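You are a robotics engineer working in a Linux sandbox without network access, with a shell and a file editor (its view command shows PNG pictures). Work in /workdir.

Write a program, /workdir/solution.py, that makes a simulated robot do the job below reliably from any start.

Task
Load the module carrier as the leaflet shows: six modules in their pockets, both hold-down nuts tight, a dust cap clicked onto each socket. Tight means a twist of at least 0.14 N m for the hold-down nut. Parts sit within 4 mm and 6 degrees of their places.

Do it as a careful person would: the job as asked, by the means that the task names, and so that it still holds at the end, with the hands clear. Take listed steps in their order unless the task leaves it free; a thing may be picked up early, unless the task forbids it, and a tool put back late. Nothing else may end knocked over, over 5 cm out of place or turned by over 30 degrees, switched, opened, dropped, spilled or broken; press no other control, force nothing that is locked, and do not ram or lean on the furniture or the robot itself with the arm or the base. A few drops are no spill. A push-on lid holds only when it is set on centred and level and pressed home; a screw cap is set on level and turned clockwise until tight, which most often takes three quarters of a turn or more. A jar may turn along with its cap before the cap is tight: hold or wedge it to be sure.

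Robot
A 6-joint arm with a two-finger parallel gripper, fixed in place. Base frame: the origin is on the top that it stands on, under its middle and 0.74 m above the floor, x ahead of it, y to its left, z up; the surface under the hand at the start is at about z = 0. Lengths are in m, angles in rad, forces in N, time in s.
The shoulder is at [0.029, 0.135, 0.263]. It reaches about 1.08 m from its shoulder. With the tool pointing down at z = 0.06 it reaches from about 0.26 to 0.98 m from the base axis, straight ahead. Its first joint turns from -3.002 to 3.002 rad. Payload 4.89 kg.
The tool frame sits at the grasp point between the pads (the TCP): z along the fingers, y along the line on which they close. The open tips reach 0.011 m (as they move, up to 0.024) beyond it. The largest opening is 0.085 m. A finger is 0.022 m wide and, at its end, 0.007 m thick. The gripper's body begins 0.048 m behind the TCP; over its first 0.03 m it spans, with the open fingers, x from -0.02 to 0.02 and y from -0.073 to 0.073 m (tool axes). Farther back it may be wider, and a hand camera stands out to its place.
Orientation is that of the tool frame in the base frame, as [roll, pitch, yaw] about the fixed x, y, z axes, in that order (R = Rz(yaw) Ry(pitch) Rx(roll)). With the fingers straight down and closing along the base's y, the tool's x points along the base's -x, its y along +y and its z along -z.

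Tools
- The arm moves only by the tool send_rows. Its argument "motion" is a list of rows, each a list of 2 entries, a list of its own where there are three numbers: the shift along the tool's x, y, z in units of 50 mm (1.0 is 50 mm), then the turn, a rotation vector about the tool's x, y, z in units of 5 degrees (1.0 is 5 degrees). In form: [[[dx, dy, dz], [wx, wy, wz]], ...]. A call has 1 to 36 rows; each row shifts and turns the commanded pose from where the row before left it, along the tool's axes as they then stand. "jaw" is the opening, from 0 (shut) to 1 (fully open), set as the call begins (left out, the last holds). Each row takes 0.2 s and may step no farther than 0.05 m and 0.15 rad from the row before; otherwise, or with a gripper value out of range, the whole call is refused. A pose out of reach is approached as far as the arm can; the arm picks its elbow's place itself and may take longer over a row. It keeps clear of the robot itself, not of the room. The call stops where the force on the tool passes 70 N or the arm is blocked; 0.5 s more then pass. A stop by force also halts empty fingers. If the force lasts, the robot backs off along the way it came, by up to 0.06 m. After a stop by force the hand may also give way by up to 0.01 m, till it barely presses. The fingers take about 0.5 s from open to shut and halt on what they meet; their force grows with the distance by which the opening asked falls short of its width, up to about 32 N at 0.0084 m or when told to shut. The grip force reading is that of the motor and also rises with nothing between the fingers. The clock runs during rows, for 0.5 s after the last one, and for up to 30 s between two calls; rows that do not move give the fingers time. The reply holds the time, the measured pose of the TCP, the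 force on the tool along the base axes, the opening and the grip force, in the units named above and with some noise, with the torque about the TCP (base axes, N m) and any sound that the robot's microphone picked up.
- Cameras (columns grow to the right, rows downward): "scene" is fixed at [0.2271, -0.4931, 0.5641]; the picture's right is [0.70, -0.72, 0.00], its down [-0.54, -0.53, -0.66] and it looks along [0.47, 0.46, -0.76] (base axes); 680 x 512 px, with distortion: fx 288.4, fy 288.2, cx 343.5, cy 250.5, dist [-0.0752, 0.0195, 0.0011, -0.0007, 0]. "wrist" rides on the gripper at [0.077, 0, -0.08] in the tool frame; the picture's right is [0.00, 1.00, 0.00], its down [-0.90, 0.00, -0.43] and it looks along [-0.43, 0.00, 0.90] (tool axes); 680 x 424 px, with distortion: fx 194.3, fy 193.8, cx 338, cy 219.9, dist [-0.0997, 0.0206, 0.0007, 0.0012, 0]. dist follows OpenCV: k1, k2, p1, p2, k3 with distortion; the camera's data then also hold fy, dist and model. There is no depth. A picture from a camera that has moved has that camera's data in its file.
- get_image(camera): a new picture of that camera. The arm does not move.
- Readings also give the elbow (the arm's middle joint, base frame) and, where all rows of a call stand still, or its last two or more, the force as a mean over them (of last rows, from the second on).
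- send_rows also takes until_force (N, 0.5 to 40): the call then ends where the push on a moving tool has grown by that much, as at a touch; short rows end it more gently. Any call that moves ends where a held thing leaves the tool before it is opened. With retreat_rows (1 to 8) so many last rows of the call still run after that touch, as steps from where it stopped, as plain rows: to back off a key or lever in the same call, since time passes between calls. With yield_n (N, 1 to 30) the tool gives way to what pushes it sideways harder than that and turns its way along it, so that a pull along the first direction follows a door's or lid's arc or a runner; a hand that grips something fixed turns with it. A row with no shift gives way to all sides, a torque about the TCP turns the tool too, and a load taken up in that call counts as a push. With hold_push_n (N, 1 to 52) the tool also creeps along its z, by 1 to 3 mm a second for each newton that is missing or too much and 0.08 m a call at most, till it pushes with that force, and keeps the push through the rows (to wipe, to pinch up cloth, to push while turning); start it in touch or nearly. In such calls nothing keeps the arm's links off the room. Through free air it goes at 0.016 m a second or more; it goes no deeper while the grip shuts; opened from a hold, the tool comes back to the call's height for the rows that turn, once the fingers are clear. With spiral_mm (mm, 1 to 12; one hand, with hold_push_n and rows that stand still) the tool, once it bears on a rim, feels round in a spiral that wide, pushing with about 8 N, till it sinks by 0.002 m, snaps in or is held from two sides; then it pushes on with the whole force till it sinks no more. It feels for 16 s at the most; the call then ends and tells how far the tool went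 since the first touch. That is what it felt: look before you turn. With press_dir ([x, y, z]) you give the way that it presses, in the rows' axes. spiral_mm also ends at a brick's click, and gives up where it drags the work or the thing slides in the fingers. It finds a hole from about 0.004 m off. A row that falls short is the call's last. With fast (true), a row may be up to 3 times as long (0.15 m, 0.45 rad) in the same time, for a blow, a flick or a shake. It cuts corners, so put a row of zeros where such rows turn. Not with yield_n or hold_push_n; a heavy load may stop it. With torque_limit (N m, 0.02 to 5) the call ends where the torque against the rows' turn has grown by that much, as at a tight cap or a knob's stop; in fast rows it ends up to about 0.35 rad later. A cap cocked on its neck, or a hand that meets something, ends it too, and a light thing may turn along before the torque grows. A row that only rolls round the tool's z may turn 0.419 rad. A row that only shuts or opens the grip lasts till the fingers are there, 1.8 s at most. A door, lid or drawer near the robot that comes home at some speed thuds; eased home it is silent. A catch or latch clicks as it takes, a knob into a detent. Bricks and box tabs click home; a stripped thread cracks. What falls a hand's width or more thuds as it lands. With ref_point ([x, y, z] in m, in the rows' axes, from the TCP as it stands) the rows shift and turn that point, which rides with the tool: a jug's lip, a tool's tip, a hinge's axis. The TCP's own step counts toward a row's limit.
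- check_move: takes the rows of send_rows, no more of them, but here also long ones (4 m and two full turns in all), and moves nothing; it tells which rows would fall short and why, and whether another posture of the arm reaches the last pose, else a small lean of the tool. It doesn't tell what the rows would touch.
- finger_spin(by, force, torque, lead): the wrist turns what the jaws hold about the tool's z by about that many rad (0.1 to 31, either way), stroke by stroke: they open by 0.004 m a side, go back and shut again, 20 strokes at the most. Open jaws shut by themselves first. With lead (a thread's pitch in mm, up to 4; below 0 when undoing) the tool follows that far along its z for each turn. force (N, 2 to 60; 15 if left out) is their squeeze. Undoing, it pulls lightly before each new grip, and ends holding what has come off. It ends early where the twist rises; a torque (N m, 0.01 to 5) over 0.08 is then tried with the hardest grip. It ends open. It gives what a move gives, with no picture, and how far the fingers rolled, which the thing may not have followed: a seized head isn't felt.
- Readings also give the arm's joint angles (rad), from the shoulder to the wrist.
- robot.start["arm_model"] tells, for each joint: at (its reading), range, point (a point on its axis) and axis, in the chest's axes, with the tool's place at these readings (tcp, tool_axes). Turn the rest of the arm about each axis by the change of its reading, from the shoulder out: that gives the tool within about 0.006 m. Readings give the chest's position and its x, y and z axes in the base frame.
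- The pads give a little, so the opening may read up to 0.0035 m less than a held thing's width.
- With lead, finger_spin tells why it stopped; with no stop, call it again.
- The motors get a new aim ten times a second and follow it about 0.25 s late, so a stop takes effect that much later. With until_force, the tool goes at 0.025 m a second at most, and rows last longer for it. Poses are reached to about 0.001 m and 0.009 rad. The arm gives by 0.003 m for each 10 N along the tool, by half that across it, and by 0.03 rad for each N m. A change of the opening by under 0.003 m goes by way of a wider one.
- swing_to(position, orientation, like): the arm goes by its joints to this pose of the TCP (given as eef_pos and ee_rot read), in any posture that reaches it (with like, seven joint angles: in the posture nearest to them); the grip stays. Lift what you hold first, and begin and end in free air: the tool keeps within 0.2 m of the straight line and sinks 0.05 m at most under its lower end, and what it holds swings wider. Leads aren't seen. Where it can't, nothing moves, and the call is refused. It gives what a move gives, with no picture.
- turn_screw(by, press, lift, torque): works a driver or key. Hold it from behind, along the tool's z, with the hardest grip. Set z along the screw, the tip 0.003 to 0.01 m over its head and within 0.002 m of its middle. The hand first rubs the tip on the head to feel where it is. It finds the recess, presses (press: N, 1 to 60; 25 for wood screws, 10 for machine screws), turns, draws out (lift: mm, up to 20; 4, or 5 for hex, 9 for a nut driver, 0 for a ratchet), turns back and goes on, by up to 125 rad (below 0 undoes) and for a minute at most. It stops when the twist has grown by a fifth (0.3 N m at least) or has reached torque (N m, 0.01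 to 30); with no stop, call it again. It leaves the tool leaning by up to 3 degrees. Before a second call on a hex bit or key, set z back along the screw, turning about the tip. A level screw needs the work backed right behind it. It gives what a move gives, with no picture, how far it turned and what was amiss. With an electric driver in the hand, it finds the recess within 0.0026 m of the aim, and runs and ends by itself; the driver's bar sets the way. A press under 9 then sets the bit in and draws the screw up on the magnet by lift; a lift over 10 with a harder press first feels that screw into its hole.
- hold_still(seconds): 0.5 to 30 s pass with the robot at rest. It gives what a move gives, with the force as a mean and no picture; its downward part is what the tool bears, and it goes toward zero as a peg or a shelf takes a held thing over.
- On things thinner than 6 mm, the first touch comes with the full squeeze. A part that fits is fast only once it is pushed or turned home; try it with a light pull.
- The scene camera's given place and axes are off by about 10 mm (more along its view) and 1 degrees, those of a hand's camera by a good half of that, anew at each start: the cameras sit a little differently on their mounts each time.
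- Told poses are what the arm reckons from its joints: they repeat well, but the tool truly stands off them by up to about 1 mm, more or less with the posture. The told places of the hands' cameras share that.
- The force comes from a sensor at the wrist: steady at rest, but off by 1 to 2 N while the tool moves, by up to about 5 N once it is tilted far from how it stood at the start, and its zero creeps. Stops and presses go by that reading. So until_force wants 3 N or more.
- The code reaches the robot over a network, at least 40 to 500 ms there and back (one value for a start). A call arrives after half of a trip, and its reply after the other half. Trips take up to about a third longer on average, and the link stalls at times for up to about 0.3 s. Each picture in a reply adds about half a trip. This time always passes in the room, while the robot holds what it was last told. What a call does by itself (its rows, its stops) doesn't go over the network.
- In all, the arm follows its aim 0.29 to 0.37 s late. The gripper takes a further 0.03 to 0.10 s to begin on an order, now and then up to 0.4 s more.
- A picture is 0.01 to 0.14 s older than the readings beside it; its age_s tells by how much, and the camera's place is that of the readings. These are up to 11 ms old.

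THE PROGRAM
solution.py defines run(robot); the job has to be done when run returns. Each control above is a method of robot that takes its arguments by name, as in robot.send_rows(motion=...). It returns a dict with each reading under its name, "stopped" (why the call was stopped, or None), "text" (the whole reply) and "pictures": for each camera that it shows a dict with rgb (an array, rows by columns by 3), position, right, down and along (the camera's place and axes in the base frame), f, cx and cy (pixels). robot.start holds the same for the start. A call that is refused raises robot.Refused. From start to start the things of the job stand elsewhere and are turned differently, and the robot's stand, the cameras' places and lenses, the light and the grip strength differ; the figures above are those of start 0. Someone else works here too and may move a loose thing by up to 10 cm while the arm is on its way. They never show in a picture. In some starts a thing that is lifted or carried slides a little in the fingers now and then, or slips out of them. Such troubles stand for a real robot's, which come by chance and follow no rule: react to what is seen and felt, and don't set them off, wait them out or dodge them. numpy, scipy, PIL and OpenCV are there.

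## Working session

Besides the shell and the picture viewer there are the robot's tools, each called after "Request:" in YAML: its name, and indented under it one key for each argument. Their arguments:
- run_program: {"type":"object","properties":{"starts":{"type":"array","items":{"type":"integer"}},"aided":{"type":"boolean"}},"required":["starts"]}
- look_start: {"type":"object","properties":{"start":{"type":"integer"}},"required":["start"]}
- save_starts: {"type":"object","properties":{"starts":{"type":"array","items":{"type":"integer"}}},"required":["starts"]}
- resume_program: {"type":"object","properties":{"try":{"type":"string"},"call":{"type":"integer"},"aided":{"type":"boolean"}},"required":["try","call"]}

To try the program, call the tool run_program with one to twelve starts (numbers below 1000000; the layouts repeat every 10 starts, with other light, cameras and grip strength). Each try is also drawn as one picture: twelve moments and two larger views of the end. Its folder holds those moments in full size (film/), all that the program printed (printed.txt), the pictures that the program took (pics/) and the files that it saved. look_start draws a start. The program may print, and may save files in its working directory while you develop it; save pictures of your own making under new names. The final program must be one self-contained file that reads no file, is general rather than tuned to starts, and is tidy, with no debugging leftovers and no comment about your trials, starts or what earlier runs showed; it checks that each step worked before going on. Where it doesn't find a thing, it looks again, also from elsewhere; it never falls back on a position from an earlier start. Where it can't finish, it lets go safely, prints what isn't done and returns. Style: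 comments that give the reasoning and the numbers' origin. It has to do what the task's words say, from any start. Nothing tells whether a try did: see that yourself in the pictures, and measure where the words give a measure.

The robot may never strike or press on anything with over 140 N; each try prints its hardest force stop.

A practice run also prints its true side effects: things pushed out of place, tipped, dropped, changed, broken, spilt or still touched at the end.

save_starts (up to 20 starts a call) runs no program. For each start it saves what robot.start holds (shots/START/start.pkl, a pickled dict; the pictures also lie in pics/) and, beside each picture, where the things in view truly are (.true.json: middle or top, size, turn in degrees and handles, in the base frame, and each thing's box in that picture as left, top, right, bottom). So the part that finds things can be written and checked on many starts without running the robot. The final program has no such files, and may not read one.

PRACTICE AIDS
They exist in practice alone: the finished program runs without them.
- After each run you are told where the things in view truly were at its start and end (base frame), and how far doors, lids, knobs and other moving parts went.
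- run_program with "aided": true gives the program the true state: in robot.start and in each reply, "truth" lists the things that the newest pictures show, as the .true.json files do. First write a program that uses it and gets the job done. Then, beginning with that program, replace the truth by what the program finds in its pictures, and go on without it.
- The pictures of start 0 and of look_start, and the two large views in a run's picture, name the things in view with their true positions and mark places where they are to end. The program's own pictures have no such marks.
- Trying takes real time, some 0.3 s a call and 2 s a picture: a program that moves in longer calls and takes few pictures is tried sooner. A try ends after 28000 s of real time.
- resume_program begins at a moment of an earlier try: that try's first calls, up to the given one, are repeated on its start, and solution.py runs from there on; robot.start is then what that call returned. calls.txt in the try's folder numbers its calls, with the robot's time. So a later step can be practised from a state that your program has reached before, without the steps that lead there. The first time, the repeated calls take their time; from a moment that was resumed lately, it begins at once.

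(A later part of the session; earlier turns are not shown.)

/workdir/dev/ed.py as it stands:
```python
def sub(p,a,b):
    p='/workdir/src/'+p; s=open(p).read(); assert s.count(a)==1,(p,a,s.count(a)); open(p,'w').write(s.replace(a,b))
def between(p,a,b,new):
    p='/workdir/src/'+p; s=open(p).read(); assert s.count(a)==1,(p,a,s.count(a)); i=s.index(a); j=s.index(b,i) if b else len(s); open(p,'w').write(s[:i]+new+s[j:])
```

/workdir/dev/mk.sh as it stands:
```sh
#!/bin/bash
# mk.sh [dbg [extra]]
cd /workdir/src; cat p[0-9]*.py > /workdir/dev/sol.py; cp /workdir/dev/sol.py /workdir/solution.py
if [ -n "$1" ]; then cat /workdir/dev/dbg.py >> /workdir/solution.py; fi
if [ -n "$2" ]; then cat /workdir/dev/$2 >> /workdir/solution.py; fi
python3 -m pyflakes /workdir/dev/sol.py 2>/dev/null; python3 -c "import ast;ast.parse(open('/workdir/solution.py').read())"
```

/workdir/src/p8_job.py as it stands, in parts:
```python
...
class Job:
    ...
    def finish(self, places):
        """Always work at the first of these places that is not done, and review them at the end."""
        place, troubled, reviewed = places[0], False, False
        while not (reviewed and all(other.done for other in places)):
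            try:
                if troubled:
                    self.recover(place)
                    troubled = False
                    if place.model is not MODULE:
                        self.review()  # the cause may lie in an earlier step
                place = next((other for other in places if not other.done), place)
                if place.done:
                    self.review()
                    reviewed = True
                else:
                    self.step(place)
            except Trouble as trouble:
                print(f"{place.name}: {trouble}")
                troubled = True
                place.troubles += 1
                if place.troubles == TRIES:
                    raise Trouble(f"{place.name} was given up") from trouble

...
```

```bash
cd /workdir && grep -E "stroke" runs/030_start66/log.txt | sed -n 16,22p | cut -c1-200; grep -E "!!|check_hold|miss" runs/012_start46/log.txt | cut -c1-170 | head -50; ls runs/030_start66/pics | sed -n 30,50p
```

```text
125 1072 p18     stroke 35 [0.6377, 0.1829, 0.0558] [-1.8, 3.3, 1.8] -0.03 j -2.335 0.0253 None 
130 1091 p18     stroke 35 [0.638, 0.1823, 0.0571] [-2.1, 1.2, 3.5] -0.05 j -2.335 0.0269 None 
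135 1110 p18     stroke 35 [0.6379, 0.1826, 0.0576] [-2.3, 2.8, 0.8] -0.05 j -2.339 0.0264 None 
140 1125 p18     stroke 35 [0.6405, 0.1833, 0.0543] [-1.3, -0.6, -13.9] 0.01 j 0.459 0.0248 stopped in row 15: the force on the tool 
156 1161 p22     stroke 35 [0.6442, 0.1823, 0.0591] [-0.4, 0.5, 1.1] -0.02 j -2.328 0.0253 None 
161 1180 p22     stroke 35 [0.6436, 0.1828, 0.0591] [-2.3, 3.4, 0.9] -0.04 j -2.323 0.0269 None 
166 1199 p22     stroke 35 [0.6448, 0.1815, 0.0599] [4.5, 0.0, 0.3] -0.05 j -2.335 0.0253 None 
 31  104 p15 check_hold ['0.82', '0.92'] held-nominal [-0.3 -0.2 -0.3 -0.1  0.  -0.1]  
 33  106 p16 check_hold ['0.96', '0.91'] held-nominal [-0.3 -0.2 -0.3 -0.1  0.  -0.1]  
 47  130 p20 check_hold ['0.86', '0.89'] held-nominal [ 0.  -1.2  0.  -0.  -0.   0.1]  
 49  132 p21 check_hold ['1.00', '0.84'] held-nominal [ 0.  -1.2  0.  -0.  -0.   0.1]  
 63  161 p25 check_hold ['0.75', '0.77'] held-nominal [0.2 0.  0.8 0.  0.  0.1]  
 65  163 p26 check_hold ['0.67', '0.77'] held-nominal [0.2 0.  0.8 0.  0.  0.1]  
 79  195 p30 check_hold ['0.77', '0.76'] held-nominal [ 0.1 -0.3  0.7 -0.2 -0.1 -0.3]  
 81  197 p31 check_hold ['0.67', '0.70'] held-nominal [ 0.1 -0.3  0.7 -0.2 -0.1 -0.3]  
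109  256 p37 check_hold ['0.84', '0.87'] held-nominal [-0.3 -0.4 -0.7  0.1  0.2 -0.3]  
111  258 p38 check_hold ['0.99', '0.86'] held-nominal [-0.3 -0.4 -0.7  0.1  0.2 -0.3]  
135  316 p44 check_hold ['0.65', '0.63'] held-nominal [-0.4 -0.8 -0.5 -0.1  0.1 -0.3]  
137  318 p45 check_hold ['0.66', '0.65'] held-nominal [-0.4 -0.8 -0.5 -0.1  0.1 -0.3]  
153  346 p50 check_hold ['0.70', '0.93'] held-nominal [-0.2  0.1  0.2 -0.1  0.1  0. ]  
155  348 p51 check_hold ['0.90', '0.93'] held-nominal [-0.2  0.1  0.2 -0.1  0.1  0. ]  
178  543 p57 check_hold ['0.92', '0.98'] held-nominal [-0.8  0.5 -0.6 -0.   0.2 -0. ]  
180  545 p58 check_hold ['1.00', '0.98'] held-nominal [-0.8  0.5 -0.6 -0.   0.2 -0. ]  
203  742 p64 check_hold ['0.92', '0.88'] held-nominal [ 0.1  0.3 -0.6  0.1  0.  -0.1]  
205  744 p65 check_hold ['0.87', '0.88'] held-nominal [ 0.1  0.3 -0.6  0.1  0.  -0.1]  
220  769 p69 check_hold ['0.95', '0.95'] held-nominal [-0.1  0.6  0.5  0.3  0.2 -0. ]  
222  771 p70 check_hold ['0.98', '0.98'] held-nominal [-0.1  0.6  0.5  0.3  0.2 -0. ]  
237  796 p74 check_hold ['0.93', '0.53'] held-nominal [ 0.   0.3 -0.5  0.2  0.2  0.1]  
239  798 p75 check_hold ['0.96', '0.93'] held-nominal [ 0.   0.3 -0.5  0.2  0.2  0.1]  
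254  824 p79 check_hold ['0.97', '0.97'] held-nominal [-0.   0.8 -0.7  0.3 -0.1 -0.2]  
256  826 p80 check_hold ['0.92', '0.87'] held-nominal [-0.   0.8 -0.7  0.3 -0.1 -0.2]  
272  856 p84 check_hold ['0.99', '1.00'] held-nominal [-0.   1.5  0.1  0.1 -0.1  0.1]  
274  858 p85 check_hold ['0.99', '0.97'] held-nominal [-0.   1.5  0.1  0.1 -0.1  0.1]  
289  883 p89 check_hold ['0.94', '0.87'] held-nominal [ 0.3 -0.2  0.6 -0.2  0.2 -0.1]  
291  885 p90 check_hold ['0.77', '0.87'] held-nominal [ 0.3 -0.2  0.6 -0.2  0.2 -0.1]  
303  904 p94 !! step module 3 does not show in its place
371 1150 p127 !! plan no module was found
456 1453 p169 !! plan no module was found
518 1643 p199 !! plan no module was found
581 1850 p230 !! plan no module was found
646 2050 p262 !! plan no module was found
679 2146 p278 !! travel no clear way to the next pose
705 2255 p291 !! plan no module was found
771 2462 p323 !! plan no module was found
1104_wrist.png
1107_wrist.json
1107_wrist.png
1109_wrist.json
1109_wrist.png
1115_wrist.json
1115_wrist.png
1118_wrist.json
1118_wrist.png
1123_wrist.json
1123_wrist.png
1126_wrist.json
1126_wrist.png
1128_wrist.json
1128_wrist.png
1134_wrist.json
1134_wrist.png
1136_wrist.json
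1136_wrist.png
245_wrist.json
245_wrist.png
```

```bash
cd /workdir && grep -vE "track_carrier|check_hold|notice|stroke" runs/030_start66/log.txt | cut -c1-170 | sed -n 112,215p | grep -vE "True|stop stopped|lower short"
```

```text
457 1994 p63 review  
458 1994 p64 seated module 4 False [-1.3  0.2 -0.4 -0.   0.   4.1] 0.20  
460 1998 p65 seated module 4 False [-3.3  3.7 -0.1 -0.   0.  -5.3] 0.39  
460 1998 p65 !! step module 4 does not show in its place
464 2002 p66 find_dropped  [5.6s]
464 2002 p66 recover  [5.6s]
543 2280 p69 set_down  
543 2280 p69 set_aside  
545 2282 p70 find_dropped  [2.8s]
545 2282 p70 take_off  [3.6s]
624 2560 p73 set_down  
624 2560 p73 set_aside  
626 2561 p74 find_dropped  [6.1s]
626 2561 p74 take_off  [7.3s]
626 2561 p74 plan put module (0.5555 0.1733 0.0144 y45.5 t11.6) w46 lean0 h90   
628 2570 p75 plan put module (0.5564 0.1718 0.0166 y45.0 t14.1) w46 lean0 h90   
633 2580 p76 take held-nominal [ 0.   0.1 -0.9  1.1 -0.4  0.1] 0.80 op 0.0461 
641 2590 p79 step ======== module 4 fastened False [13.7s]
641 2590 p79 plan put nut (0.5801 0.3737 0.0000 y0.0 t0.0) w27 lean0 h-90   
643 2598 p80 plan put nut (0.5801 0.3738 0.0000 y0.0 t0.0) w27 lean0 h-90   
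648 2608 p81 take held-nominal [ 0.1  0.3 -0.2  0.1 -0.1 -0. ] 0.69 op 0.0253 
711 2808 p86 tighten  
711 2808 p86 step ======== nut 1 fastened False [2.6s]
711 2808 p86 plan put nut (0.5413 0.0529 0.0000 y0.0 t0.0) w27 lean0 h-60   
713 2814 p87 plan put nut (0.5414 0.0529 0.0000 y0.0 t0.0) w27 lean0 h-60   
718 2824 p88 take held-nominal [0.2 0.2 0.2 0.3 0.2 0. ] 0.72 op 0.0264 
781 3027 p93 tighten  
781 3027 p93 step ======== nut 2 fastened False [2.7s]
781 3027 p93 plan put cap (0.4577 0.2733 0.0000 y-136.0 t0.0) w52 lean0 h90   
783 3033 p94 plan put cap (0.4582 0.2751 0.0000 y-138.2 t0.0) w52 lean0 h90   
788 3042 p95 take held-nominal [ 0.1 -0.5 -0.1  0.3 -0.1 -0.1] 1.00 op 0.0515 
789 3045 p95    miss [-58.6 -12.9  -0.1  -0.3  -0.3 114. ] goal (0.5176 0.1975 0.0885 y-42.5 t179.7) [0.14, 0.48, 0.09, -0.0, 1.57, -2.26] rows 26 clock: 3045.0 | eef_pos
789 3045 p95 !! travel a move ended early (stopped in row 12: the held thing left the tool; the commanded pose is now the measured one)
793 3049 p96 seated cap 4 False [0. 0. 0. 0. 0. 0.] 0.00  
795 3052 p97 find_dropped  [2.4s]
795 3052 p97 recover  [2.5s]
797 3056 p98 review  
797 3056 p98 plan tip cap (0.4027 0.2574 0.0151 y67.5 t130.3) w55 lean45 h-90 goal (0.3965 0.2615 0.0252 y157.5 t135.0)  
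799 3060 p99 plan tip cap (0.4023 0.2569 0.0151 y67.5 t130.4) w55 lean45 h-90 goal (0.3965 0.2615 0.0252 y157.5 t135.0)  
810 3085 p99 set_down  
812 3088 p100 find_dropped  [2.1s]
812 3088 p100 rearrange  [2.1s]
812 3088 p100 plan put cap (0.4031 0.2584 0.0000 y68.1 t0.0) w52 lean0 h-90   
814 3092 p101 plan put cap (0.4027 0.2583 0.0000 y68.2 t0.0) w52 lean0 h-90   
819 3101 p102 take held-nominal [ 0.   0.1 -0.   0.  -0.1  0.1] 0.98 op 0.0515 
829 3116 p105 plan put cap (0.3254 0.0717 0.0000 y81.3 t0.0) w52 lean8 h-90   
831 3122 p106 plan put cap (0.3256 0.0716 0.0000 y81.4 t0.0) w52 lean8 h-90   
836 3131 p107 take held-nominal [ 0.   0.7  0.1 -0.   0.2  0.1] 1.00 op 0.0515 
847 3146 p110 plan put cap (0.2874 0.1226 0.0000 y-143.9 t0.0) w22 lean8 h-180   
850 3151 p111 plan put cap (0.2882 0.1228 0.0000 y-144.0 t0.0) w22 lean8 h-180   
855 3160 p112 take held-nominal [ 0.7 -0.   0.5  0.3  0.2  0. ] 0.96 op 0.0216 
```

```bash
cd /workdir && cat > /tmp/e.py <<'EOF'
import sys; sys.path.insert(0,'/workdir/dev')
from ed import *
sub('p8_job.py', '''                troubled = True
''', '''                troubled, reviewed = True, False
''')
EOF
python3 /tmp/e.py; dev/mk.sh dbg
```

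```text
(no output)
```

Request:
run_program:
  starts: [80,81,82,83,84,85,86,87,88,89]

```text
start 80: the program ran to its end; ended at 967 s after 400 calls; force stops 0; side effects: none; picture: runs/031_start80/film.png
truly, at the start (base frame, m): module carrier middle [0.553, -0.035, 0.02], turned -45.0 degrees; tested control module middle [0.354, -0.177, 0.015], turned 138.0 degrees; tested control module middle [0.248, 0.114, 0.015], turned 141.0 degrees; tested control module middle [0.442, 0.191, 0.015], turned -55.0 degrees; tested control module middle [0.417, 0.359, 0.015], turned 41.0 degrees; tested control module middle [0.726, -0.211, 0.015], turned 138.0 degrees; tested control module middle [0.976, -0.17, 0.015], turned -2.0 degrees; dust cap middle [0.878, -0.235, 0.011], turned -91.0 degrees; dust cap middle [0.777, -0.292, 0.011], turned -152.0 degrees; dust cap middle [0.911, -0.307, 0.011], turned -70.0 degrees; dust cap middle [0.444, -0.241, 0.011], turned 77.0 degrees; dust cap middle [0.865, -0.391, 0.011], turned 5.0 degrees; dust cap middle [0.487, -0.36, 0.011], turned -56.0 degrees; hold-down nut middle [0.593, -0.301, 0.011], turned -146.0 degrees; hold-down nut middle [0.713, -0.349, 0.011], turned 70.0 degrees
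truly, at the end (base frame, m): module carrier middle [0.551, -0.035, 0.02], turned -45.0 degrees; tested control module middle [0.669, -0.063, 0.021], turned -45.0 degrees; tested control module middle [0.508, -0.081, 0.021], turned 135.0 degrees; tested control module middle [0.524, 0.083, 0.021], turned -45.0 degrees; tested control module middle [0.58, -0.153, 0.021], turned 136.0 degrees; tested control module middle [0.596, 0.01, 0.021], turned -45.0 degrees; tested control module middle [0.433, -0.008, 0.021], turned 135.0 degrees; dust cap middle [0.561, -0.196, 0.039], turned 135.0 degrees; dust cap middle [0.616, 0.053, 0.039], turned -45.0 degrees; dust cap middle [0.413, -0.05, 0.039], turned 135.0 degrees; dust cap middle [0.544, 0.125, 0.039], turned -46.0 degrees; dust cap middle [0.488, -0.123, 0.039], turned 135.0 degrees; dust cap middle [0.689, -0.02, 0.039], turned -45.0 degrees; hold-down nut middle [0.515, 0.002, 0.034], turned 166.0 degrees; hold-down nut middle [0.588, -0.071, 0.034], turned 174.0 degrees; leaflet middle [0.728, 0.16, 0.133], turned -45.0 degrees
module 3: the fingers missed the module
cap 4: a move ended early (stopped in row 7: the held thing left the tool; the commanded pose is now the measured one)
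The carrier is loaded.

start 81: the program ran to its end; ended at 902 s after 397 calls; force stops 0; side effects: none; picture: runs/031_start81/film.png
truly, at the start (base frame, m): module carrier middle [0.537, -0.05, 0.02], turned -45.0 degrees; tested control module middle [0.246, -0.02, 0.015], turned -52.0 degrees; tested control module middle [0.178, 0.233, 0.015], turned -81.0 degrees; tested control module middle [0.303, 0.139, 0.015], turned 96.0 degrees; tested control module middle [0.427, 0.272, 0.015], turned 88.0 degrees; tested control module middle [0.697, -0.255, 0.015], turned -141.0 degrees; tested control module middle [0.877, -0.215, 0.015], turned -166.0 degrees; dust cap middle [0.784, -0.155, 0.011], turned -116.0 degrees; dust cap middle [0.594, -0.314, 0.011], turned 54.0 degrees; dust cap middle [0.759, -0.431, 0.011], turned -117.0 degrees; dust cap middle [0.884, -0.373, 0.011], turned -116.0 degrees; dust cap middle [0.433, -0.246, 0.011], turned -59.0 degrees; dust cap middle [0.702, -0.41, 0.011], turned -143.0 degrees; hold-down nut middle [0.695, -0.512, 0.011], turned 120.0 degrees; hold-down nut middle [0.611, -0.473, 0.011], turned 14.0 degrees; leaflet middle [0.754, 0.134, 0.133], turned -45.0 degrees
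truly, at the end (base frame, m): module carrier middle [0.535, -0.048, 0.02], turned -45.0 degrees; tested control module middle [0.489, -0.093, 0.021], turned 135.0 degrees; tested control module middle [0.561, -0.166, 0.021], turned 135.0 degrees; tested control module middle [0.417, -0.019, 0.021], turned 135.0 degrees; tested control module middle [0.506, 0.07, 0.021], turned -45.0 degrees; tested control module middle [0.652, -0.076, 0.021], turned -45.0 degrees; tested control module middle [0.579, -0.003, 0.021], turned -45.0 degrees; dust cap middle [0.526, 0.112, 0.039], turned -45.0 degrees; dust cap middle [0.672, -0.034, 0.039], turned 135.0 degrees; dust cap middle [0.47, -0.136, 0.039], turned -45.0 degrees; dust cap middle [0.398, -0.062, 0.039], turned 135.0 degrees; dust cap middle [0.599, 0.04, 0.039], turned -46.0 degrees; dust cap middle [0.541, -0.209, 0.039], turned 134.0 degrees; hold-down nut middle [0.571, -0.084, 0.034], turned -135.0 degrees; hold-down nut middle [0.498, -0.011, 0.034], turned -112.0 degrees; leaflet middle [0.754, 0.134, 0.133], turned -45.0 degrees
module 2: the fingers missed the module
The carrier is loaded.

start 82: the program ran to its end; ended at 986 s after 422 calls; force stops 0; side effects: none; picture: runs/031_start82/film.png
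truly, at the start (base frame, m): module carrier middle [0.513, -0.11, 0.02], turned -48.0 degrees; tested control module middle [0.225, -0.009, 0.015], turned 131.0 degrees; tested control module middle [0.173, 0.175, 0.015], turned -142.0 degrees; tested control module middle [0.375, 0.098, 0.015], turned 47.0 degrees; tested control module middle [0.345, 0.324, 0.015], turned 99.0 degrees; tested control module middle [0.713, -0.255, 0.015], turned -27.0 degrees; tested control module middle [0.921, -0.229, 0.015], turned 116.0 degrees; dust cap middle [0.534, -0.386, 0.011], turned 17.0 degrees; dust cap middle [0.554, -0.54, 0.011], turned -58.0 degrees; dust cap middle [0.685, -0.42, 0.011], turned 77.0 degrees; dust cap middle [0.834, -0.36, 0.011], turned -134.0 degrees; dust cap middle [0.941, -0.41, 0.011], turned -52.0 degrees; dust cap middle [0.647, -0.35, 0.011], turned 90.0 degrees; hold-down nut middle [0.429, -0.377, 0.011], turned -109.0 degrees; hold-down nut middle [0.756, -0.565, 0.011], turned -50.0 degrees
truly, at the end (base frame, m): module carrier middle [0.514, -0.11, 0.02], turned -48.0 degrees; tested control module middle [0.398, -0.076, 0.021], turned 131.0 degrees; tested control module middle [0.467, -0.152, 0.021], turned 132.0 degrees; tested control module middle [0.493, 0.009, 0.021], turned -49.0 degrees; tested control module middle [0.536, -0.23, 0.021], turned 132.0 degrees; tested control module middle [0.562, -0.068, 0.021], turned -49.0 degrees; tested control module middle [0.63, -0.145, 0.021], turned -48.0 degrees; dust cap middle [0.584, -0.027, 0.039], turned 132.0 degrees; dust cap middle [0.445, -0.194, 0.039], turned -49.0 degrees; dust cap middle [0.513, -0.271, 0.039], turned 131.0 degrees; dust cap middle [0.652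, -0.104, 0.039], turned 132.0 degrees; dust cap middle [0.376, -0.117, 0.039], turned 132.0 degrees; dust cap middle [0.515, 0.05, 0.039], turned -48.0 degrees; hold-down nut middle [0.48, -0.072, 0.034], turned -154.0 degrees; hold-down nut middle [0.548, -0.148, 0.034], turned 59.0 degrees; leaflet middle [0.75, 0.07, 0.133], turned -42.0 degrees
module 4: a move ended early (stopped in row 7: the held thing left the tool; the commanded pose is now the measured one)
The carrier is loaded.

start 83: the program ran to its end; ended at 1044 s after 433 calls; force stops 0; side effects: none; picture: runs/031_start83/film.png
truly, at the start (base frame, m): module carrier middle [0.349, -0.295, 0.02], turned -88.0 degrees; tested control module middle [0.224, -0.065, 0.015], turned -85.0 degrees; tested control module middle [0.193, 0.083, 0.015], turned -59.0 degrees; tested control module middle [0.382, -0.038, 0.015], turned -92.0 degrees; tested control module middle [0.571, 0.0, 0.015], turned -5.0 degrees; tested control module middle [0.388, -0.542, 0.015], turned 167.0 degrees; tested control module middle [0.524, -0.728, 0.015], turned 59.0 degrees; dust cap middle [0.141, -0.319, 0.011], turned -108.0 degrees; dust cap middle [0.115, -0.684, 0.011], turned -95.0 degrees; dust cap middle [0.15, -0.758, 0.011], turned 114.0 degrees; dust cap middle [0.238, -0.546, 0.011], turned -125.0 degrees; dust cap middle [0.295, -0.73, 0.011], turned -5.0 degrees; dust cap middle [0.167, -0.523, 0.011], turned 172.0 degrees; hold-down nut middle [0.249, -0.625, 0.011], turned -80.0 degrees; hold-down nut middle [0.072, -0.536, 0.011], turned -108.0 degrees
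truly, at the end (base frame, m): module carrier middle [0.35, -0.294, 0.02], turned -88.0 degrees; tested control module middle [0.284, -0.297, 0.021], turned 93.0 degrees; tested control module middle [0.28, -0.194, 0.021], turned 93.0 degrees; tested control module middle [0.409, -0.189, 0.021], turned -87.0 degrees; tested control module middle [0.289, -0.4, 0.021], turned 92.0 degrees; tested control module middle [0.413, -0.291, 0.021], turned -88.0 degrees; tested control module middle [0.417, -0.394, 0.021], turned -87.0 degrees; dust cap middle [0.452, -0.171, 0.039], turned 92.0 degrees; dust cap middle [0.246, -0.418, 0.039], turned 92.0 degrees; dust cap middle [0.237, -0.212, 0.039], turned -87.0 degrees; dust cap middle [0.456, -0.273, 0.039], turned 93.0 degrees; dust cap middle [0.241, -0.315, 0.039], turned -87.0 degrees; dust cap middle [0.46, -0.376, 0.039], turned -87.0 degrees; hold-down nut middle [0.348, -0.243, 0.034], turned -157.0 degrees; hold-down nut middle [0.352, -0.346, 0.034], turned -19.0 degrees; leaflet middle [0.622, -0.302, 0.133], turned -88.0 degrees
module 6: the fingers missed the module
The carrier is loaded.

start 84: the program ran to its end; ended at 1073 s after 402 calls; force stops 0; side effects: none; picture: runs/031_start84/film.png
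truly, at the start (base frame, m): module carrier middle [0.47, 0.027, 0.02], turned -48.0 degrees; tested control module middle [0.237, 0.133, 0.015], turned -55.0 degrees; tested control module middle [0.086, 0.176, 0.015], turned -48.0 degrees; tested control module middle [0.422, 0.342, 0.015], turned -160.0 degrees; tested control module middle [0.118, 0.329, 0.015], turned 38.0 degrees; tested control module middle [0.705, -0.124, 0.015], turned -78.0 degrees; tested control module middle [0.919, -0.216, 0.015], turned 1.0 degrees; dust cap middle [0.727, -0.374, 0.011], turned 91.0 degrees; dust cap middle [0.689, -0.286, 0.011], turned -14.0 degrees; dust cap middle [0.569, -0.365, 0.011], turned 143.0 degrees; dust cap middle [0.305, -0.24, 0.011], turned -146.0 degrees; dust cap middle [0.378, -0.259, 0.011], turned 47.0 degrees; dust cap middle [0.327, -0.349, 0.011], turned 31.0 degrees; hold-down nut middle [0.411, -0.368, 0.011], turned 39.0 degrees; hold-down nut middle [0.263, -0.122, 0.011], turned 92.0 degrees; leaflet middle [0.698, 0.189, 0.133], turned -46.0 degrees
truly, at the end (base frame, m): module carrier middle [0.467, 0.027, 0.02], turned -48.0 degrees; tested control module middle [0.488, -0.094, 0.021], turned 132.0 degrees; tested control module middle [0.35, 0.058, 0.021], turned 132.0 degrees; tested control module middle [0.42, -0.018, 0.021], turned 132.0 degrees; tested control module middle [0.514, 0.07, 0.021], turned -48.0 degrees; tested control module middle [0.444, 0.145, 0.021], turned -48.0 degrees; tested control module middle [0.583, -0.007, 0.021], turned -48.0 degrees; dust cap middle [0.328, 0.017, 0.039], turned 132.0 degrees; dust cap middle [0.605, 0.034, 0.039], turned -49.0 degrees; dust cap middle [0.466, -0.135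, 0.039], turned 132.0 degrees; dust cap middle [0.536, 0.111, 0.039], turned -48.0 degrees; dust cap middle [0.466, 0.187, 0.039], turned -48.0 degrees; dust cap middle [0.398, -0.059, 0.039], turned 132.0 degrees; hold-down nut middle [0.432, 0.065, 0.034], turned -97.0 degrees; hold-down nut middle [0.501, -0.012, 0.034], turned 112.0 degrees; leaflet middle [0.698, 0.189, 0.133], turned -46.0 degrees
nut 1: the fingers missed the nut
The carrier is loaded.

start 85: the program ran to its end; ended at 1010 s after 432 calls; force stops 0; side effects: none; picture: runs/031_start85/film.png
truly, at the start (base frame, m): module carrier middle [0.332, -0.418, 0.02], turned -84.0 degrees; tested control module middle [0.27, -0.17, 0.015], turned 96.0 degrees; tested control module middle [0.263, -0.035, 0.015], turned -104.0 degrees; tested control module middle [0.422, -0.148, 0.015], turned 59.0 degrees; tested control module middle [0.458, 0.024, 0.015], turned 13.0 degrees; tested control module middle [0.427, -0.686, 0.015], turned -96.0 degrees; tested control module middle [0.506, -0.853, 0.015], turned -159.0 degrees; dust cap middle [0.045, -0.451, 0.011], turned 50.0 degrees; dust cap middle [0.58, -0.676, 0.011], turned -13.0 degrees; dust cap middle [0.109, -0.666, 0.011], turned 93.0 degrees; dust cap middle [0.214, -0.643, 0.011], turned 112.0 degrees; dust cap middle [0.031, -0.738, 0.011], turned -55.0 degrees; dust cap middle [0.284, -0.897, 0.011], turned 60.0 degrees; hold-down nut middle [0.308, -0.767, 0.011], turned -164.0 degrees; hold-down nut middle [0.196, -0.888, 0.011], turned -65.0 degrees; leaflet middle [0.634, -0.415, 0.133], turned -90.0 degrees
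truly, at the end (base frame, m): module carrier middle [0.331, -0.417, 0.02], turned -84.0 degrees; tested control module middle [0.269, -0.423, 0.021], turned 96.0 degrees; tested control module middle [0.279, -0.525, 0.021], turned 96.0 degrees; tested control module middle [0.384, -0.307, 0.021], turned -84.0 degrees; tested control module middle [0.405, -0.513, 0.021], turned -84.0 degrees; tested control module middle [0.395, -0.41, 0.021], turned -84.0 degrees; tested control module middle [0.257, -0.321, 0.021], turned 96.0 degrees; dust cap middle [0.237, -0.546, 0.039], turned -84.0 degrees; dust cap middle [0.215, -0.341, 0.039], turned 95.0 degrees; dust cap middle [0.437, -0.39, 0.039], turned 96.0 degrees; dust cap middle [0.426, -0.287, 0.039], turned 96.0 degrees; dust cap middle [0.447, -0.492, 0.039], turned -84.0 degrees; dust cap middle [0.227, -0.444, 0.039], turned -84.0 degrees; hold-down nut middle [0.326, -0.366, 0.034], turned 73.0 degrees; hold-down nut middle [0.337, -0.468, 0.034], turned 36.0 degrees; leaflet middle [0.634, -0.415, 0.133], turned -90.0 degrees
module 1: a move ended early (stopped in row 7: the held thing left the tool; the commanded pose is now the measured one)
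module 2: a move ended early (stopped in row 7: the held thing left the tool; the commanded pose is now the measured one)
nut 1: a move ended early (stopped in row 8: the held thing left the tool; the commanded pose is now the measured one)
cap 2: a move ended early (stopped in row 7: the held thing left the tool; the commanded pose is now the measured one)
The carrier is loaded.

start 86: the program ran to its end; ended at 941 s after 397 calls; force stops 0; side effects: none; picture: runs/031_start86/film.png
truly, at the start (base frame, m): module carrier middle [0.675, 0.214, 0.02], turned -137.0 degrees; tested control module middle [0.574, 0.502, 0.015], turned -33.0 degrees; tested control module middle [0.834, 0.677, 0.015], turned -75.0 degrees; tested control module middle [0.889, 0.378, 0.015], turned -160.0 degrees; tested control module middle [0.975, 0.524, 0.015], turned 149.0 degrees; tested control module middle [0.53, 0.014, 0.015], turned -131.0 degrees; tested control module middle [0.442, -0.185, 0.015], turned 44.0 degrees; dust cap middle [0.455, 0.352, 0.011], turned -60.0 degrees; dust cap middle [0.387, 0.183, 0.011], turned 64.0 degrees; dust cap middle [0.334, 0.275, 0.011], turned -74.0 degrees; dust cap middle [0.288, 0.123, 0.011], turned -144.0 degrees; dust cap middle [0.443, 0.082, 0.011], turned 120.0 degrees; dust cap middle [0.325, 0.072, 0.011], turned 82.0 degrees; hold-down nut middle [0.406, 0.035, 0.011], turned 41.0 degrees; hold-down nut middle [0.276, -0.078, 0.011], turned -28.0 degrees; leaflet middle [0.862, 0.042, 0.133], turned -135.0 degrees
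truly, at the end (base frame, m): module carrier middle [0.674, 0.215, 0.02], turned -137.0 degrees; tested control module middle [0.793, 0.24, 0.021], turned -137.0 degrees; tested control module middle [0.708, 0.331, 0.021], turned 43.0 degrees; tested control module middle [0.557, 0.192, 0.021], turned 43.0 degrees; tested control module middle [0.632, 0.262, 0.021], turned 43.0 degrees; tested control module middle [0.718, 0.169, 0.021], turned -136.0 degrees; tested control module middle [0.643, 0.099, 0.021], turned -137.0 degrees; dust cap middle [0.835, 0.218, 0.039], turned -137.0 degrees; dust cap middle [0.684, 0.078, 0.039], turned 43.0 degrees; dust cap middle [0.515, 0.213, 0.039], turned 43.0 degrees; dust cap middle [0.666, 0.353, 0.039], turned -138.0 degrees; dust cap middle [0.76, 0.148, 0.039], turned -137.0 degrees; dust cap middle [0.59, 0.283, 0.039], turned 44.0 degrees; hold-down nut middle [0.712, 0.25, 0.034], turned -179.0 degrees; hold-down nut middle [0.637, 0.18, 0.034], turned -127.0 degrees; leaflet middle [0.862, 0.042, 0.133], turned -135.0 degrees
The carrier is loaded.

start 87: the program ran to its end; ended at 924 s after 445 calls; force stops 0; side effects: none; picture: runs/031_start87/film.png
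truly, at the start (base frame, m): module carrier middle [0.218, -0.353, 0.02], turned 3.0 degrees; tested control module middle [0.192, -0.077, 0.015], turned 73.0 degrees; tested control module middle [0.262, 0.105, 0.015], turned -17.0 degrees; tested control module middle [0.348, -0.113, 0.015], turned 25.0 degrees; tested control module middle [0.445, 0.126, 0.015], turned -76.0 degrees; tested control module middle [0.389, -0.578, 0.015], turned -81.0 degrees; tested control module middle [0.371, -0.688, 0.015], turned -90.0 degrees; dust cap middle [0.126, -0.557, 0.011], turned -71.0 degrees; dust cap middle [0.41, -0.805, 0.011], turned -31.0 degrees; dust cap middle [0.05, -0.645, 0.011], turned 147.0 degrees; dust cap middle [0.249, -0.848, 0.011], turned -33.0 degrees; dust cap middle [0.153, -0.762, 0.011], turned 17.0 degrees; dust cap middle [0.269, -0.734, 0.011], turned -160.0 degrees; hold-down nut middle [0.184, -0.692, 0.011], turned -116.0 degrees; hold-down nut middle [0.209, -0.564, 0.011], turned -81.0 degrees
truly, at the end (base frame, m): module carrier middle [0.216, -0.35, 0.02], turned 4.0 degrees; tested control module middle [0.117, -0.421, 0.021], turned -177.0 degrees; tested control module middle [0.221, -0.414, 0.021], turned -177.0 degrees; tested control module middle [0.109, -0.292, 0.021], turned 3.0 degrees; tested control module middle [0.322, -0.408, 0.021], turned -177.0 degrees; tested control module middle [0.213, -0.288, 0.021], turned 4.0 degrees; tested control module middle [0.315, -0.28, 0.021], turned 4.0 degrees; dust cap middle [0.091, -0.249, 0.039], turned -177.0 degrees; dust cap middle [0.341, -0.451, 0.039], turned 3.0 degrees; dust cap middle [0.194, -0.245, 0.039], turned 3.0 degrees; dust cap middle [0.135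, -0.464, 0.039], turned -177.0 degrees; dust cap middle [0.239, -0.457, 0.039], turned 3.0 degrees; dust cap middle [0.296, -0.237, 0.039], turned 3.0 degrees; hold-down nut middle [0.268, -0.347, 0.034], turned -168.0 degrees; hold-down nut middle [0.165, -0.354, 0.034], turned -76.0 degrees; leaflet middle [0.58, -0.311, 0.133], turned -89.0 degrees
The carrier is loaded.

start 88: the program ran to its end; ended at 991 s after 399 calls; force stops 0; side effects: none; picture: runs/031_start88/film.png
truly, at the start (base frame, m): module carrier middle [0.404, -0.227, 0.02], turned 46.0 degrees; tested control module middle [0.249, -0.041, 0.015], turned -178.0 degrees; tested control module middle [0.41, 0.318, 0.015], turned -138.0 degrees; tested control module middle [0.351, 0.186, 0.015], turned 96.0 degrees; tested control module middle [0.511, 0.037, 0.015], turned 144.0 degrees; tested control module middle [0.828, -0.204, 0.015], turned -62.0 degrees; tested control module middle [0.971, -0.31, 0.015], turned 42.0 degrees; dust cap middle [0.692, -0.434, 0.011], turned -5.0 degrees; dust cap middle [0.759, -0.295, 0.011], turned 42.0 degrees; dust cap middle [0.656, -0.29, 0.011], turned -18.0 degrees; dust cap middle [0.564, -0.36, 0.011], turned -160.0 degrees; dust cap middle [0.637, -0.107, 0.011], turned 67.0 degrees; dust cap middle [0.633, -0.397, 0.011], turned -108.0 degrees; hold-down nut middle [0.865, -0.399, 0.011], turned 53.0 degrees; hold-down nut middle [0.794, -0.594, 0.011], turned 32.0 degrees
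truly, at the end (base frame, m): module carrier middle [0.404, -0.226, 0.02], turned 46.0 degrees; tested control module middle [0.378, -0.343, 0.021], turned -134.0 degrees; tested control module middle [0.522, -0.197, 0.021], turned -134.0 degrees; tested control module middle [0.43, -0.107, 0.021], turned 46.0 degrees; tested control module middle [0.287, -0.255, 0.021], turned 47.0 degrees; tested control module middle [0.359, -0.182, 0.021], turned 46.0 degrees; tested control module middle [0.449, -0.271, 0.021], turned -134.0 degrees; dust cap middle [0.492, -0.29, 0.039], turned -134.0 degrees; dust cap middle [0.421, -0.362, 0.039], turned -134.0 degrees; dust cap middle [0.387, -0.088, 0.039], turned 45.0 degrees; dust cap middle [0.244, -0.237, 0.039], turned 46.0 degrees; dust cap middle [0.316, -0.163, 0.039], turned -134.0 degrees; dust cap middle [0.564, -0.216, 0.039], turned 46.0 degrees; hold-down nut middle [0.368, -0.263, 0.034], turned 70.0 degrees; hold-down nut middle [0.44, -0.189, 0.034], turned -105.0 degrees
The carrier is loaded.

start 89: the program ran to its end; ended at 1031 s after 450 calls; force stops 0; side effects: none; picture: runs/031_start89/film.png
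truly, at the start (base frame, m): module carrier middle [0.307, -0.341, 0.02], turned -87.0 degrees; tested control module middle [0.208, -0.08, 0.015], turned -114.0 degrees; tested control module middle [0.197, 0.068, 0.015], turned 65.0 degrees; tested control module middle [0.39, -0.109, 0.015], turned -94.0 degrees; tested control module middle [0.459, 0.054, 0.015], turned 124.0 degrees; tested control module middle [0.291, -0.693, 0.015], turned -2.0 degrees; tested control module middle [0.534, -0.664, 0.015], turned 149.0 degrees; dust cap middle [0.408, -0.559, 0.011], turned 93.0 degrees; dust cap middle [0.028, -0.656, 0.011], turned 97.0 degrees; dust cap middle [0.308, -0.892, 0.011], turned -57.0 degrees; dust cap middle [0.059, -0.782, 0.011], turned 82.0 degrees; dust cap middle [0.148, -0.686, 0.011], turned -95.0 degrees; dust cap middle [0.185, -0.802, 0.011], turned -93.0 degrees; hold-down nut middle [0.097, -0.455, 0.011], turned 141.0 degrees; hold-down nut middle [0.197, -0.572, 0.011], turned 114.0 degrees
truly, at the end (base frame, m): module carrier middle [0.307, -0.338, 0.02], turned -87.0 degrees; tested control module middle [0.244, -0.341, 0.021], turned 93.0 degrees; tested control module middle [0.239, -0.238, 0.021], turned 93.0 degrees; tested control module middle [0.365, -0.231, 0.021], turned -87.0 degrees; tested control module middle [0.249, -0.444, 0.021], turned 93.0 degrees; tested control module middle [0.369, -0.335, 0.021], turned -87.0 degrees; tested control module middle [0.375, -0.437, 0.021], turned -87.0 degrees; dust cap middle [0.409, -0.213, 0.039], turned -87.0 degrees; dust cap middle [0.206, -0.462, 0.039], turned 93.0 degrees; dust cap middle [0.196, -0.257, 0.039], turned -87.0 degrees; dust cap middle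 [0.201, -0.359, 0.039], turned 93.0 degrees; dust cap middle [0.412, -0.316, 0.039], turned 93.0 degrees; dust cap middle [0.419, -0.419, 0.039], turned -87.0 degrees; hold-down nut middle [0.304, -0.287, 0.034], turned 69.0 degrees; hold-down nut middle [0.309, -0.39, 0.034], turned -179.0 degrees; leaflet middle [0.569, -0.286, 0.133], turned -89.0 degrees
cap 6: a move ended early (stopped in row 1: the held thing left the tool; the commanded pose is now the measured one)
The carrier is loaded.
```

```bash
cd /workdir; for s in 80 81 82 83 84 85 86 87 88 89; do echo "== $s"; grep -E "stroke" runs/031_start$s/log.txt | awk '{n++} /stopped/{print n, $0}' | cut -c1-130; grep -E "!!" runs/031_start$s/log.txt | cut -c1-100; grep -c "fastened True" runs/031_start$s/log.txt; done; cat runs/031_start8?/log.txt | grep stroke | python3 -c "
import sys,re,numpy as np
F=np.array([eval(re.findall(r'\[[^\]]*\]',l)[1]) for l in sys.stdin]); print(len(F), np.percentile(np.hypot(F[:,0],F[:,1]),[50,90,100]), np.percentile(F[:,2],[0,5,50,95,100]))"
```

```text
== 80
9 200  518 p52     stroke 35 [0.5152, 0.0029, 0.0557] [0.2, 0.0, -0.3] -0.05 j 0.496 0.0264 stopped in row 23: the torque grew by 
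10 204  527 p52     stroke 35 [0.5163, 0.0016, 0.056] [-1.1, 2.2, -0.5] -0.21 j -1.995 0.0253 stopped in row 3: the torque grew by
19 271  737 p59     stroke 35 [0.5884, -0.0722, 0.0556] [-0.2, 0.1, -0.1] -0.2 j 0.724 0.0253 stopped in row 25: the torque grew b
20 275  747 p59     stroke 35 [0.5879, -0.0707, 0.0552] [-0.8, 0.4, -0.5] -0.01 j -2.129 0.026 stopped in row 3: the torque grew b
 61  168 p24 !! take the fingers missed the module
340  860 p78 !! travel a move ended early (stopped in row 7: the held thing left the tool; the comma
6
== 81
9 211  500 p52     stroke 35 [0.5008, -0.0129, 0.0557] [-0.8, 1.3, 0.4] -0.21 j 0.377 0.0253 stopped in row 22: the torque grew by
10 215  508 p52     stroke 35 [0.5009, -0.0135, 0.0551] [1.2, 1.7, 0.6] -0.24 j -2.22 0.0269 stopped in row 3: the torque grew by 
19 283  728 p59     stroke 35 [0.5707, -0.0838, 0.0555] [0.9, 1.5, -0.1] -0.18 j 0.112 0.0269 stopped in row 20: the torque grew b
20 287  736 p59     stroke 35 [0.5706, -0.0841, 0.0547] [0.6, 0.3, -0.1] -0.03 j -2.318 0.0256 stopped in row 2: the torque grew b
 43  132 p17 !! take the fingers missed the module
6
== 82
9 224  536 p56     stroke 35 [0.4782, -0.0703, 0.0566] [0.7, 1.1, 0.3] -0.23 j 0.168 0.0249 stopped in row 21: the torque grew by 
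10 228  545 p56     stroke 35 [0.4799, -0.0722, 0.0556] [0.4, 0.4, 0.2] -0.26 j -2.147 0.0253 stopped in row 3: the torque grew by
19 294  759 p63     stroke 35 [0.5496, -0.15, 0.0563] [-0.3, -0.6, 1.6] -0.27 j 0.421 0.0253 stopped in row 24: the torque grew by
20 298  769 p63     stroke 35 [0.5492, -0.1491, 0.055] [-0.5, 0.4, 1.1] -0.25 j -2.407 0.0268 stopped in row 2: the torque grew by
 82  199 p29 !! take a move ended early (stopped in row 7: the held thing left the tool; the command
8
== 83
9 236  573 p52     stroke 35 [0.3473, -0.2419, 0.0566] [2.8, -0.2, 0.8] -0.2 j 0.466 0.025 stopped in row 22: the torque grew by t
10 240  583 p52     stroke 35 [0.3466, -0.2437, 0.0554] [2.0, 0.8, -0.6] -0.2 j -1.85 0.025 stopped in row 5: the torque grew by t
19 310  802 p59     stroke 35 [0.3518, -0.3465, 0.0564] [2.4, 1.0, 0.3] -0.24 j 1.051 0.025 stopped in row 29: the torque grew by 
20 314  813 p59     stroke 35 [0.3518, -0.3463, 0.0561] [1.4, -0.1, -0.1] -0.16 j -2.004 0.0253 stopped in row 5: the torque grew 
123  276 p37 !! rearrange the fingers missed the module
7
== 84
9 208  577 p52     stroke 35 [0.4328, 0.0646, 0.0544] [0.4, 1.3, -0.7] -0.26 j 0.483 0.0269 stopped in row 21: the torque grew by 
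10 212  588 p52     stroke 35 [0.4337, 0.0634, 0.0555] [-0.2, 0.8, 0.0] -0.05 j -1.957 0.0255 stopped in row 3: the torque grew by
19 280  819 p59     stroke 35 [0.5021, -0.0134, 0.0558] [-0.5, 0.2, -1.0] -0.25 j 0.408 0.0252 stopped in row 22: the torque grew 
20 284  829 p59     stroke 35 [0.5014, -0.0133, 0.0556] [-0.6, 1.3, -0.8] -0.26 j -2.192 0.0269 stopped in row 2: the torque grew 
138  330 p44 !! take the fingers missed the nut
7
== 85
9 229  563 p59     stroke 35 [0.327, -0.3658, 0.0555] [0.5, 1.1, 0.2] -0.23 j 0.482 0.0269 stopped in row 20: the torque grew by t
10 233  571 p59     stroke 35 [0.3271, -0.3659, 0.0561] [0.0, 0.8, 0.5] -0.11 j -1.934 0.0265 stopped in row 2: the torque grew by
19 299  780 p66     stroke 35 [0.3368, -0.4686, 0.0554] [-0.4, 0.4, 0.6] -0.21 j 0.449 0.0269 stopped in row 21: the torque grew b
20 303  788 p66     stroke 35 [0.3367, -0.468, 0.0549] [-0.1, 1.7, 0.4] -0.23 j -1.963 0.0269 stopped in row 3: the torque grew by
 31  113 p14 !! take a move ended early (stopped in row 7: the held thing left the tool; the command
 61  168 p22 !! take a move ended early (stopped in row 7: the held thing left the tool; the command
159  341 p51 !! travel a move ended early (stopped in row 8: the held thing left the tool; the comma
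332  837 p75 !! take a move ended early (stopped in row 7: the held thing left the tool; the command
6
== 86
9 204  518 p51     stroke 35 [0.7114, 0.2506, 0.0552] [-0.6, -0.1, 0.2] -0.25 j 0.539 0.0248 stopped in row 23: the torque grew by
10 208  527 p51     stroke 35 [0.7129, 0.2498, 0.0556] [0.6, 0.6, 0.0] -0.24 j -2.203 0.0268 stopped in row 2: the torque grew by 
19 276  738 p58     stroke 35 [0.6364, 0.1805, 0.057] [1.4, 0.7, -0.4] -0.07 j 0.634 0.0264 stopped in row 25: the torque grew by 
20 280  748 p58     stroke 35 [0.6374, 0.1796, 0.0561] [0.0, -1.2, 0.0] -0.23 j -2.304 0.0268 stopped in row 2: the torque grew by
6
== 87
9 235  516 p51     stroke 35 [0.1662, -0.3544, 0.0562] [-0.3, 0.3, 1.7] -0.22 j 0.689 0.0248 stopped in row 24: the torque grew by
10 239  526 p51     stroke 35 [0.1656, -0.3553, 0.0553] [-0.9, 0.4, -0.2] -0.01 j -2.166 0.026 stopped in row 3: the torque grew b
19 305  726 p58     stroke 35 [0.2674, -0.3479, 0.0565] [-0.9, 0.9, 0.8] -0.24 j 1.121 0.0252 stopped in row 26: the torque grew b
20 309  735 p58     stroke 35 [0.2672, -0.3479, 0.0553] [-0.1, 0.1, 0.9] -0.26 j -2.0 0.0252 stopped in row 2: the torque grew by 
6
== 88
9 209  543 p56     stroke 35 [0.3683, -0.2625, 0.0561] [-1.0, 0.4, 0.0] 0.03 j 0.534 0.0252 stopped in row 21: the torque grew by 
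10 213  552 p56     stroke 35 [0.3679, -0.2629, 0.0556] [-0.1, 1.0, 0.1] -0.26 j -1.847 0.0252 stopped in row 3: the torque grew b
19 280  772 p63     stroke 35 [0.4396, -0.188, 0.0569] [-1.2, 0.1, -0.6] -0.22 j 0.607 0.0248 stopped in row 24: the torque grew b
20 284  781 p63     stroke 35 [0.4399, -0.1891, 0.0574] [-0.7, 0.6, -0.4] -0.25 j -2.154 0.0269 stopped in row 3: the torque grew 
6
== 89
9 239  570 p54     stroke 35 [0.3035, -0.2875, 0.0561] [0.7, -0.3, 0.8] -0.22 j -0.051 0.0269 stopped in row 20: the torque grew b
10 243  579 p54     stroke 35 [0.3032, -0.288, 0.0555] [-0.9, 0.5, 1.0] -0.24 j -2.389 0.0269 stopped in row 2: the torque grew by
19 309  789 p61     stroke 35 [0.3087, -0.391, 0.0553] [0.1, 0.6, 0.3] -0.22 j 0.548 0.0254 stopped in row 21: the torque grew by 
20 313  798 p61     stroke 35 [0.3089, -0.3896, 0.055] [0.5, 0.1, 0.0] -0.23 j -1.737 0.0254 stopped in row 3: the torque grew by 
416  974 p90 !! travel a move ended early (stopped in row 1: the held thing left the tool; the comma
7
200 [ 3.87361669  7.38821339 10.04639239] [-3.2   -0.8    0.4    3.605  6.1  ]
```

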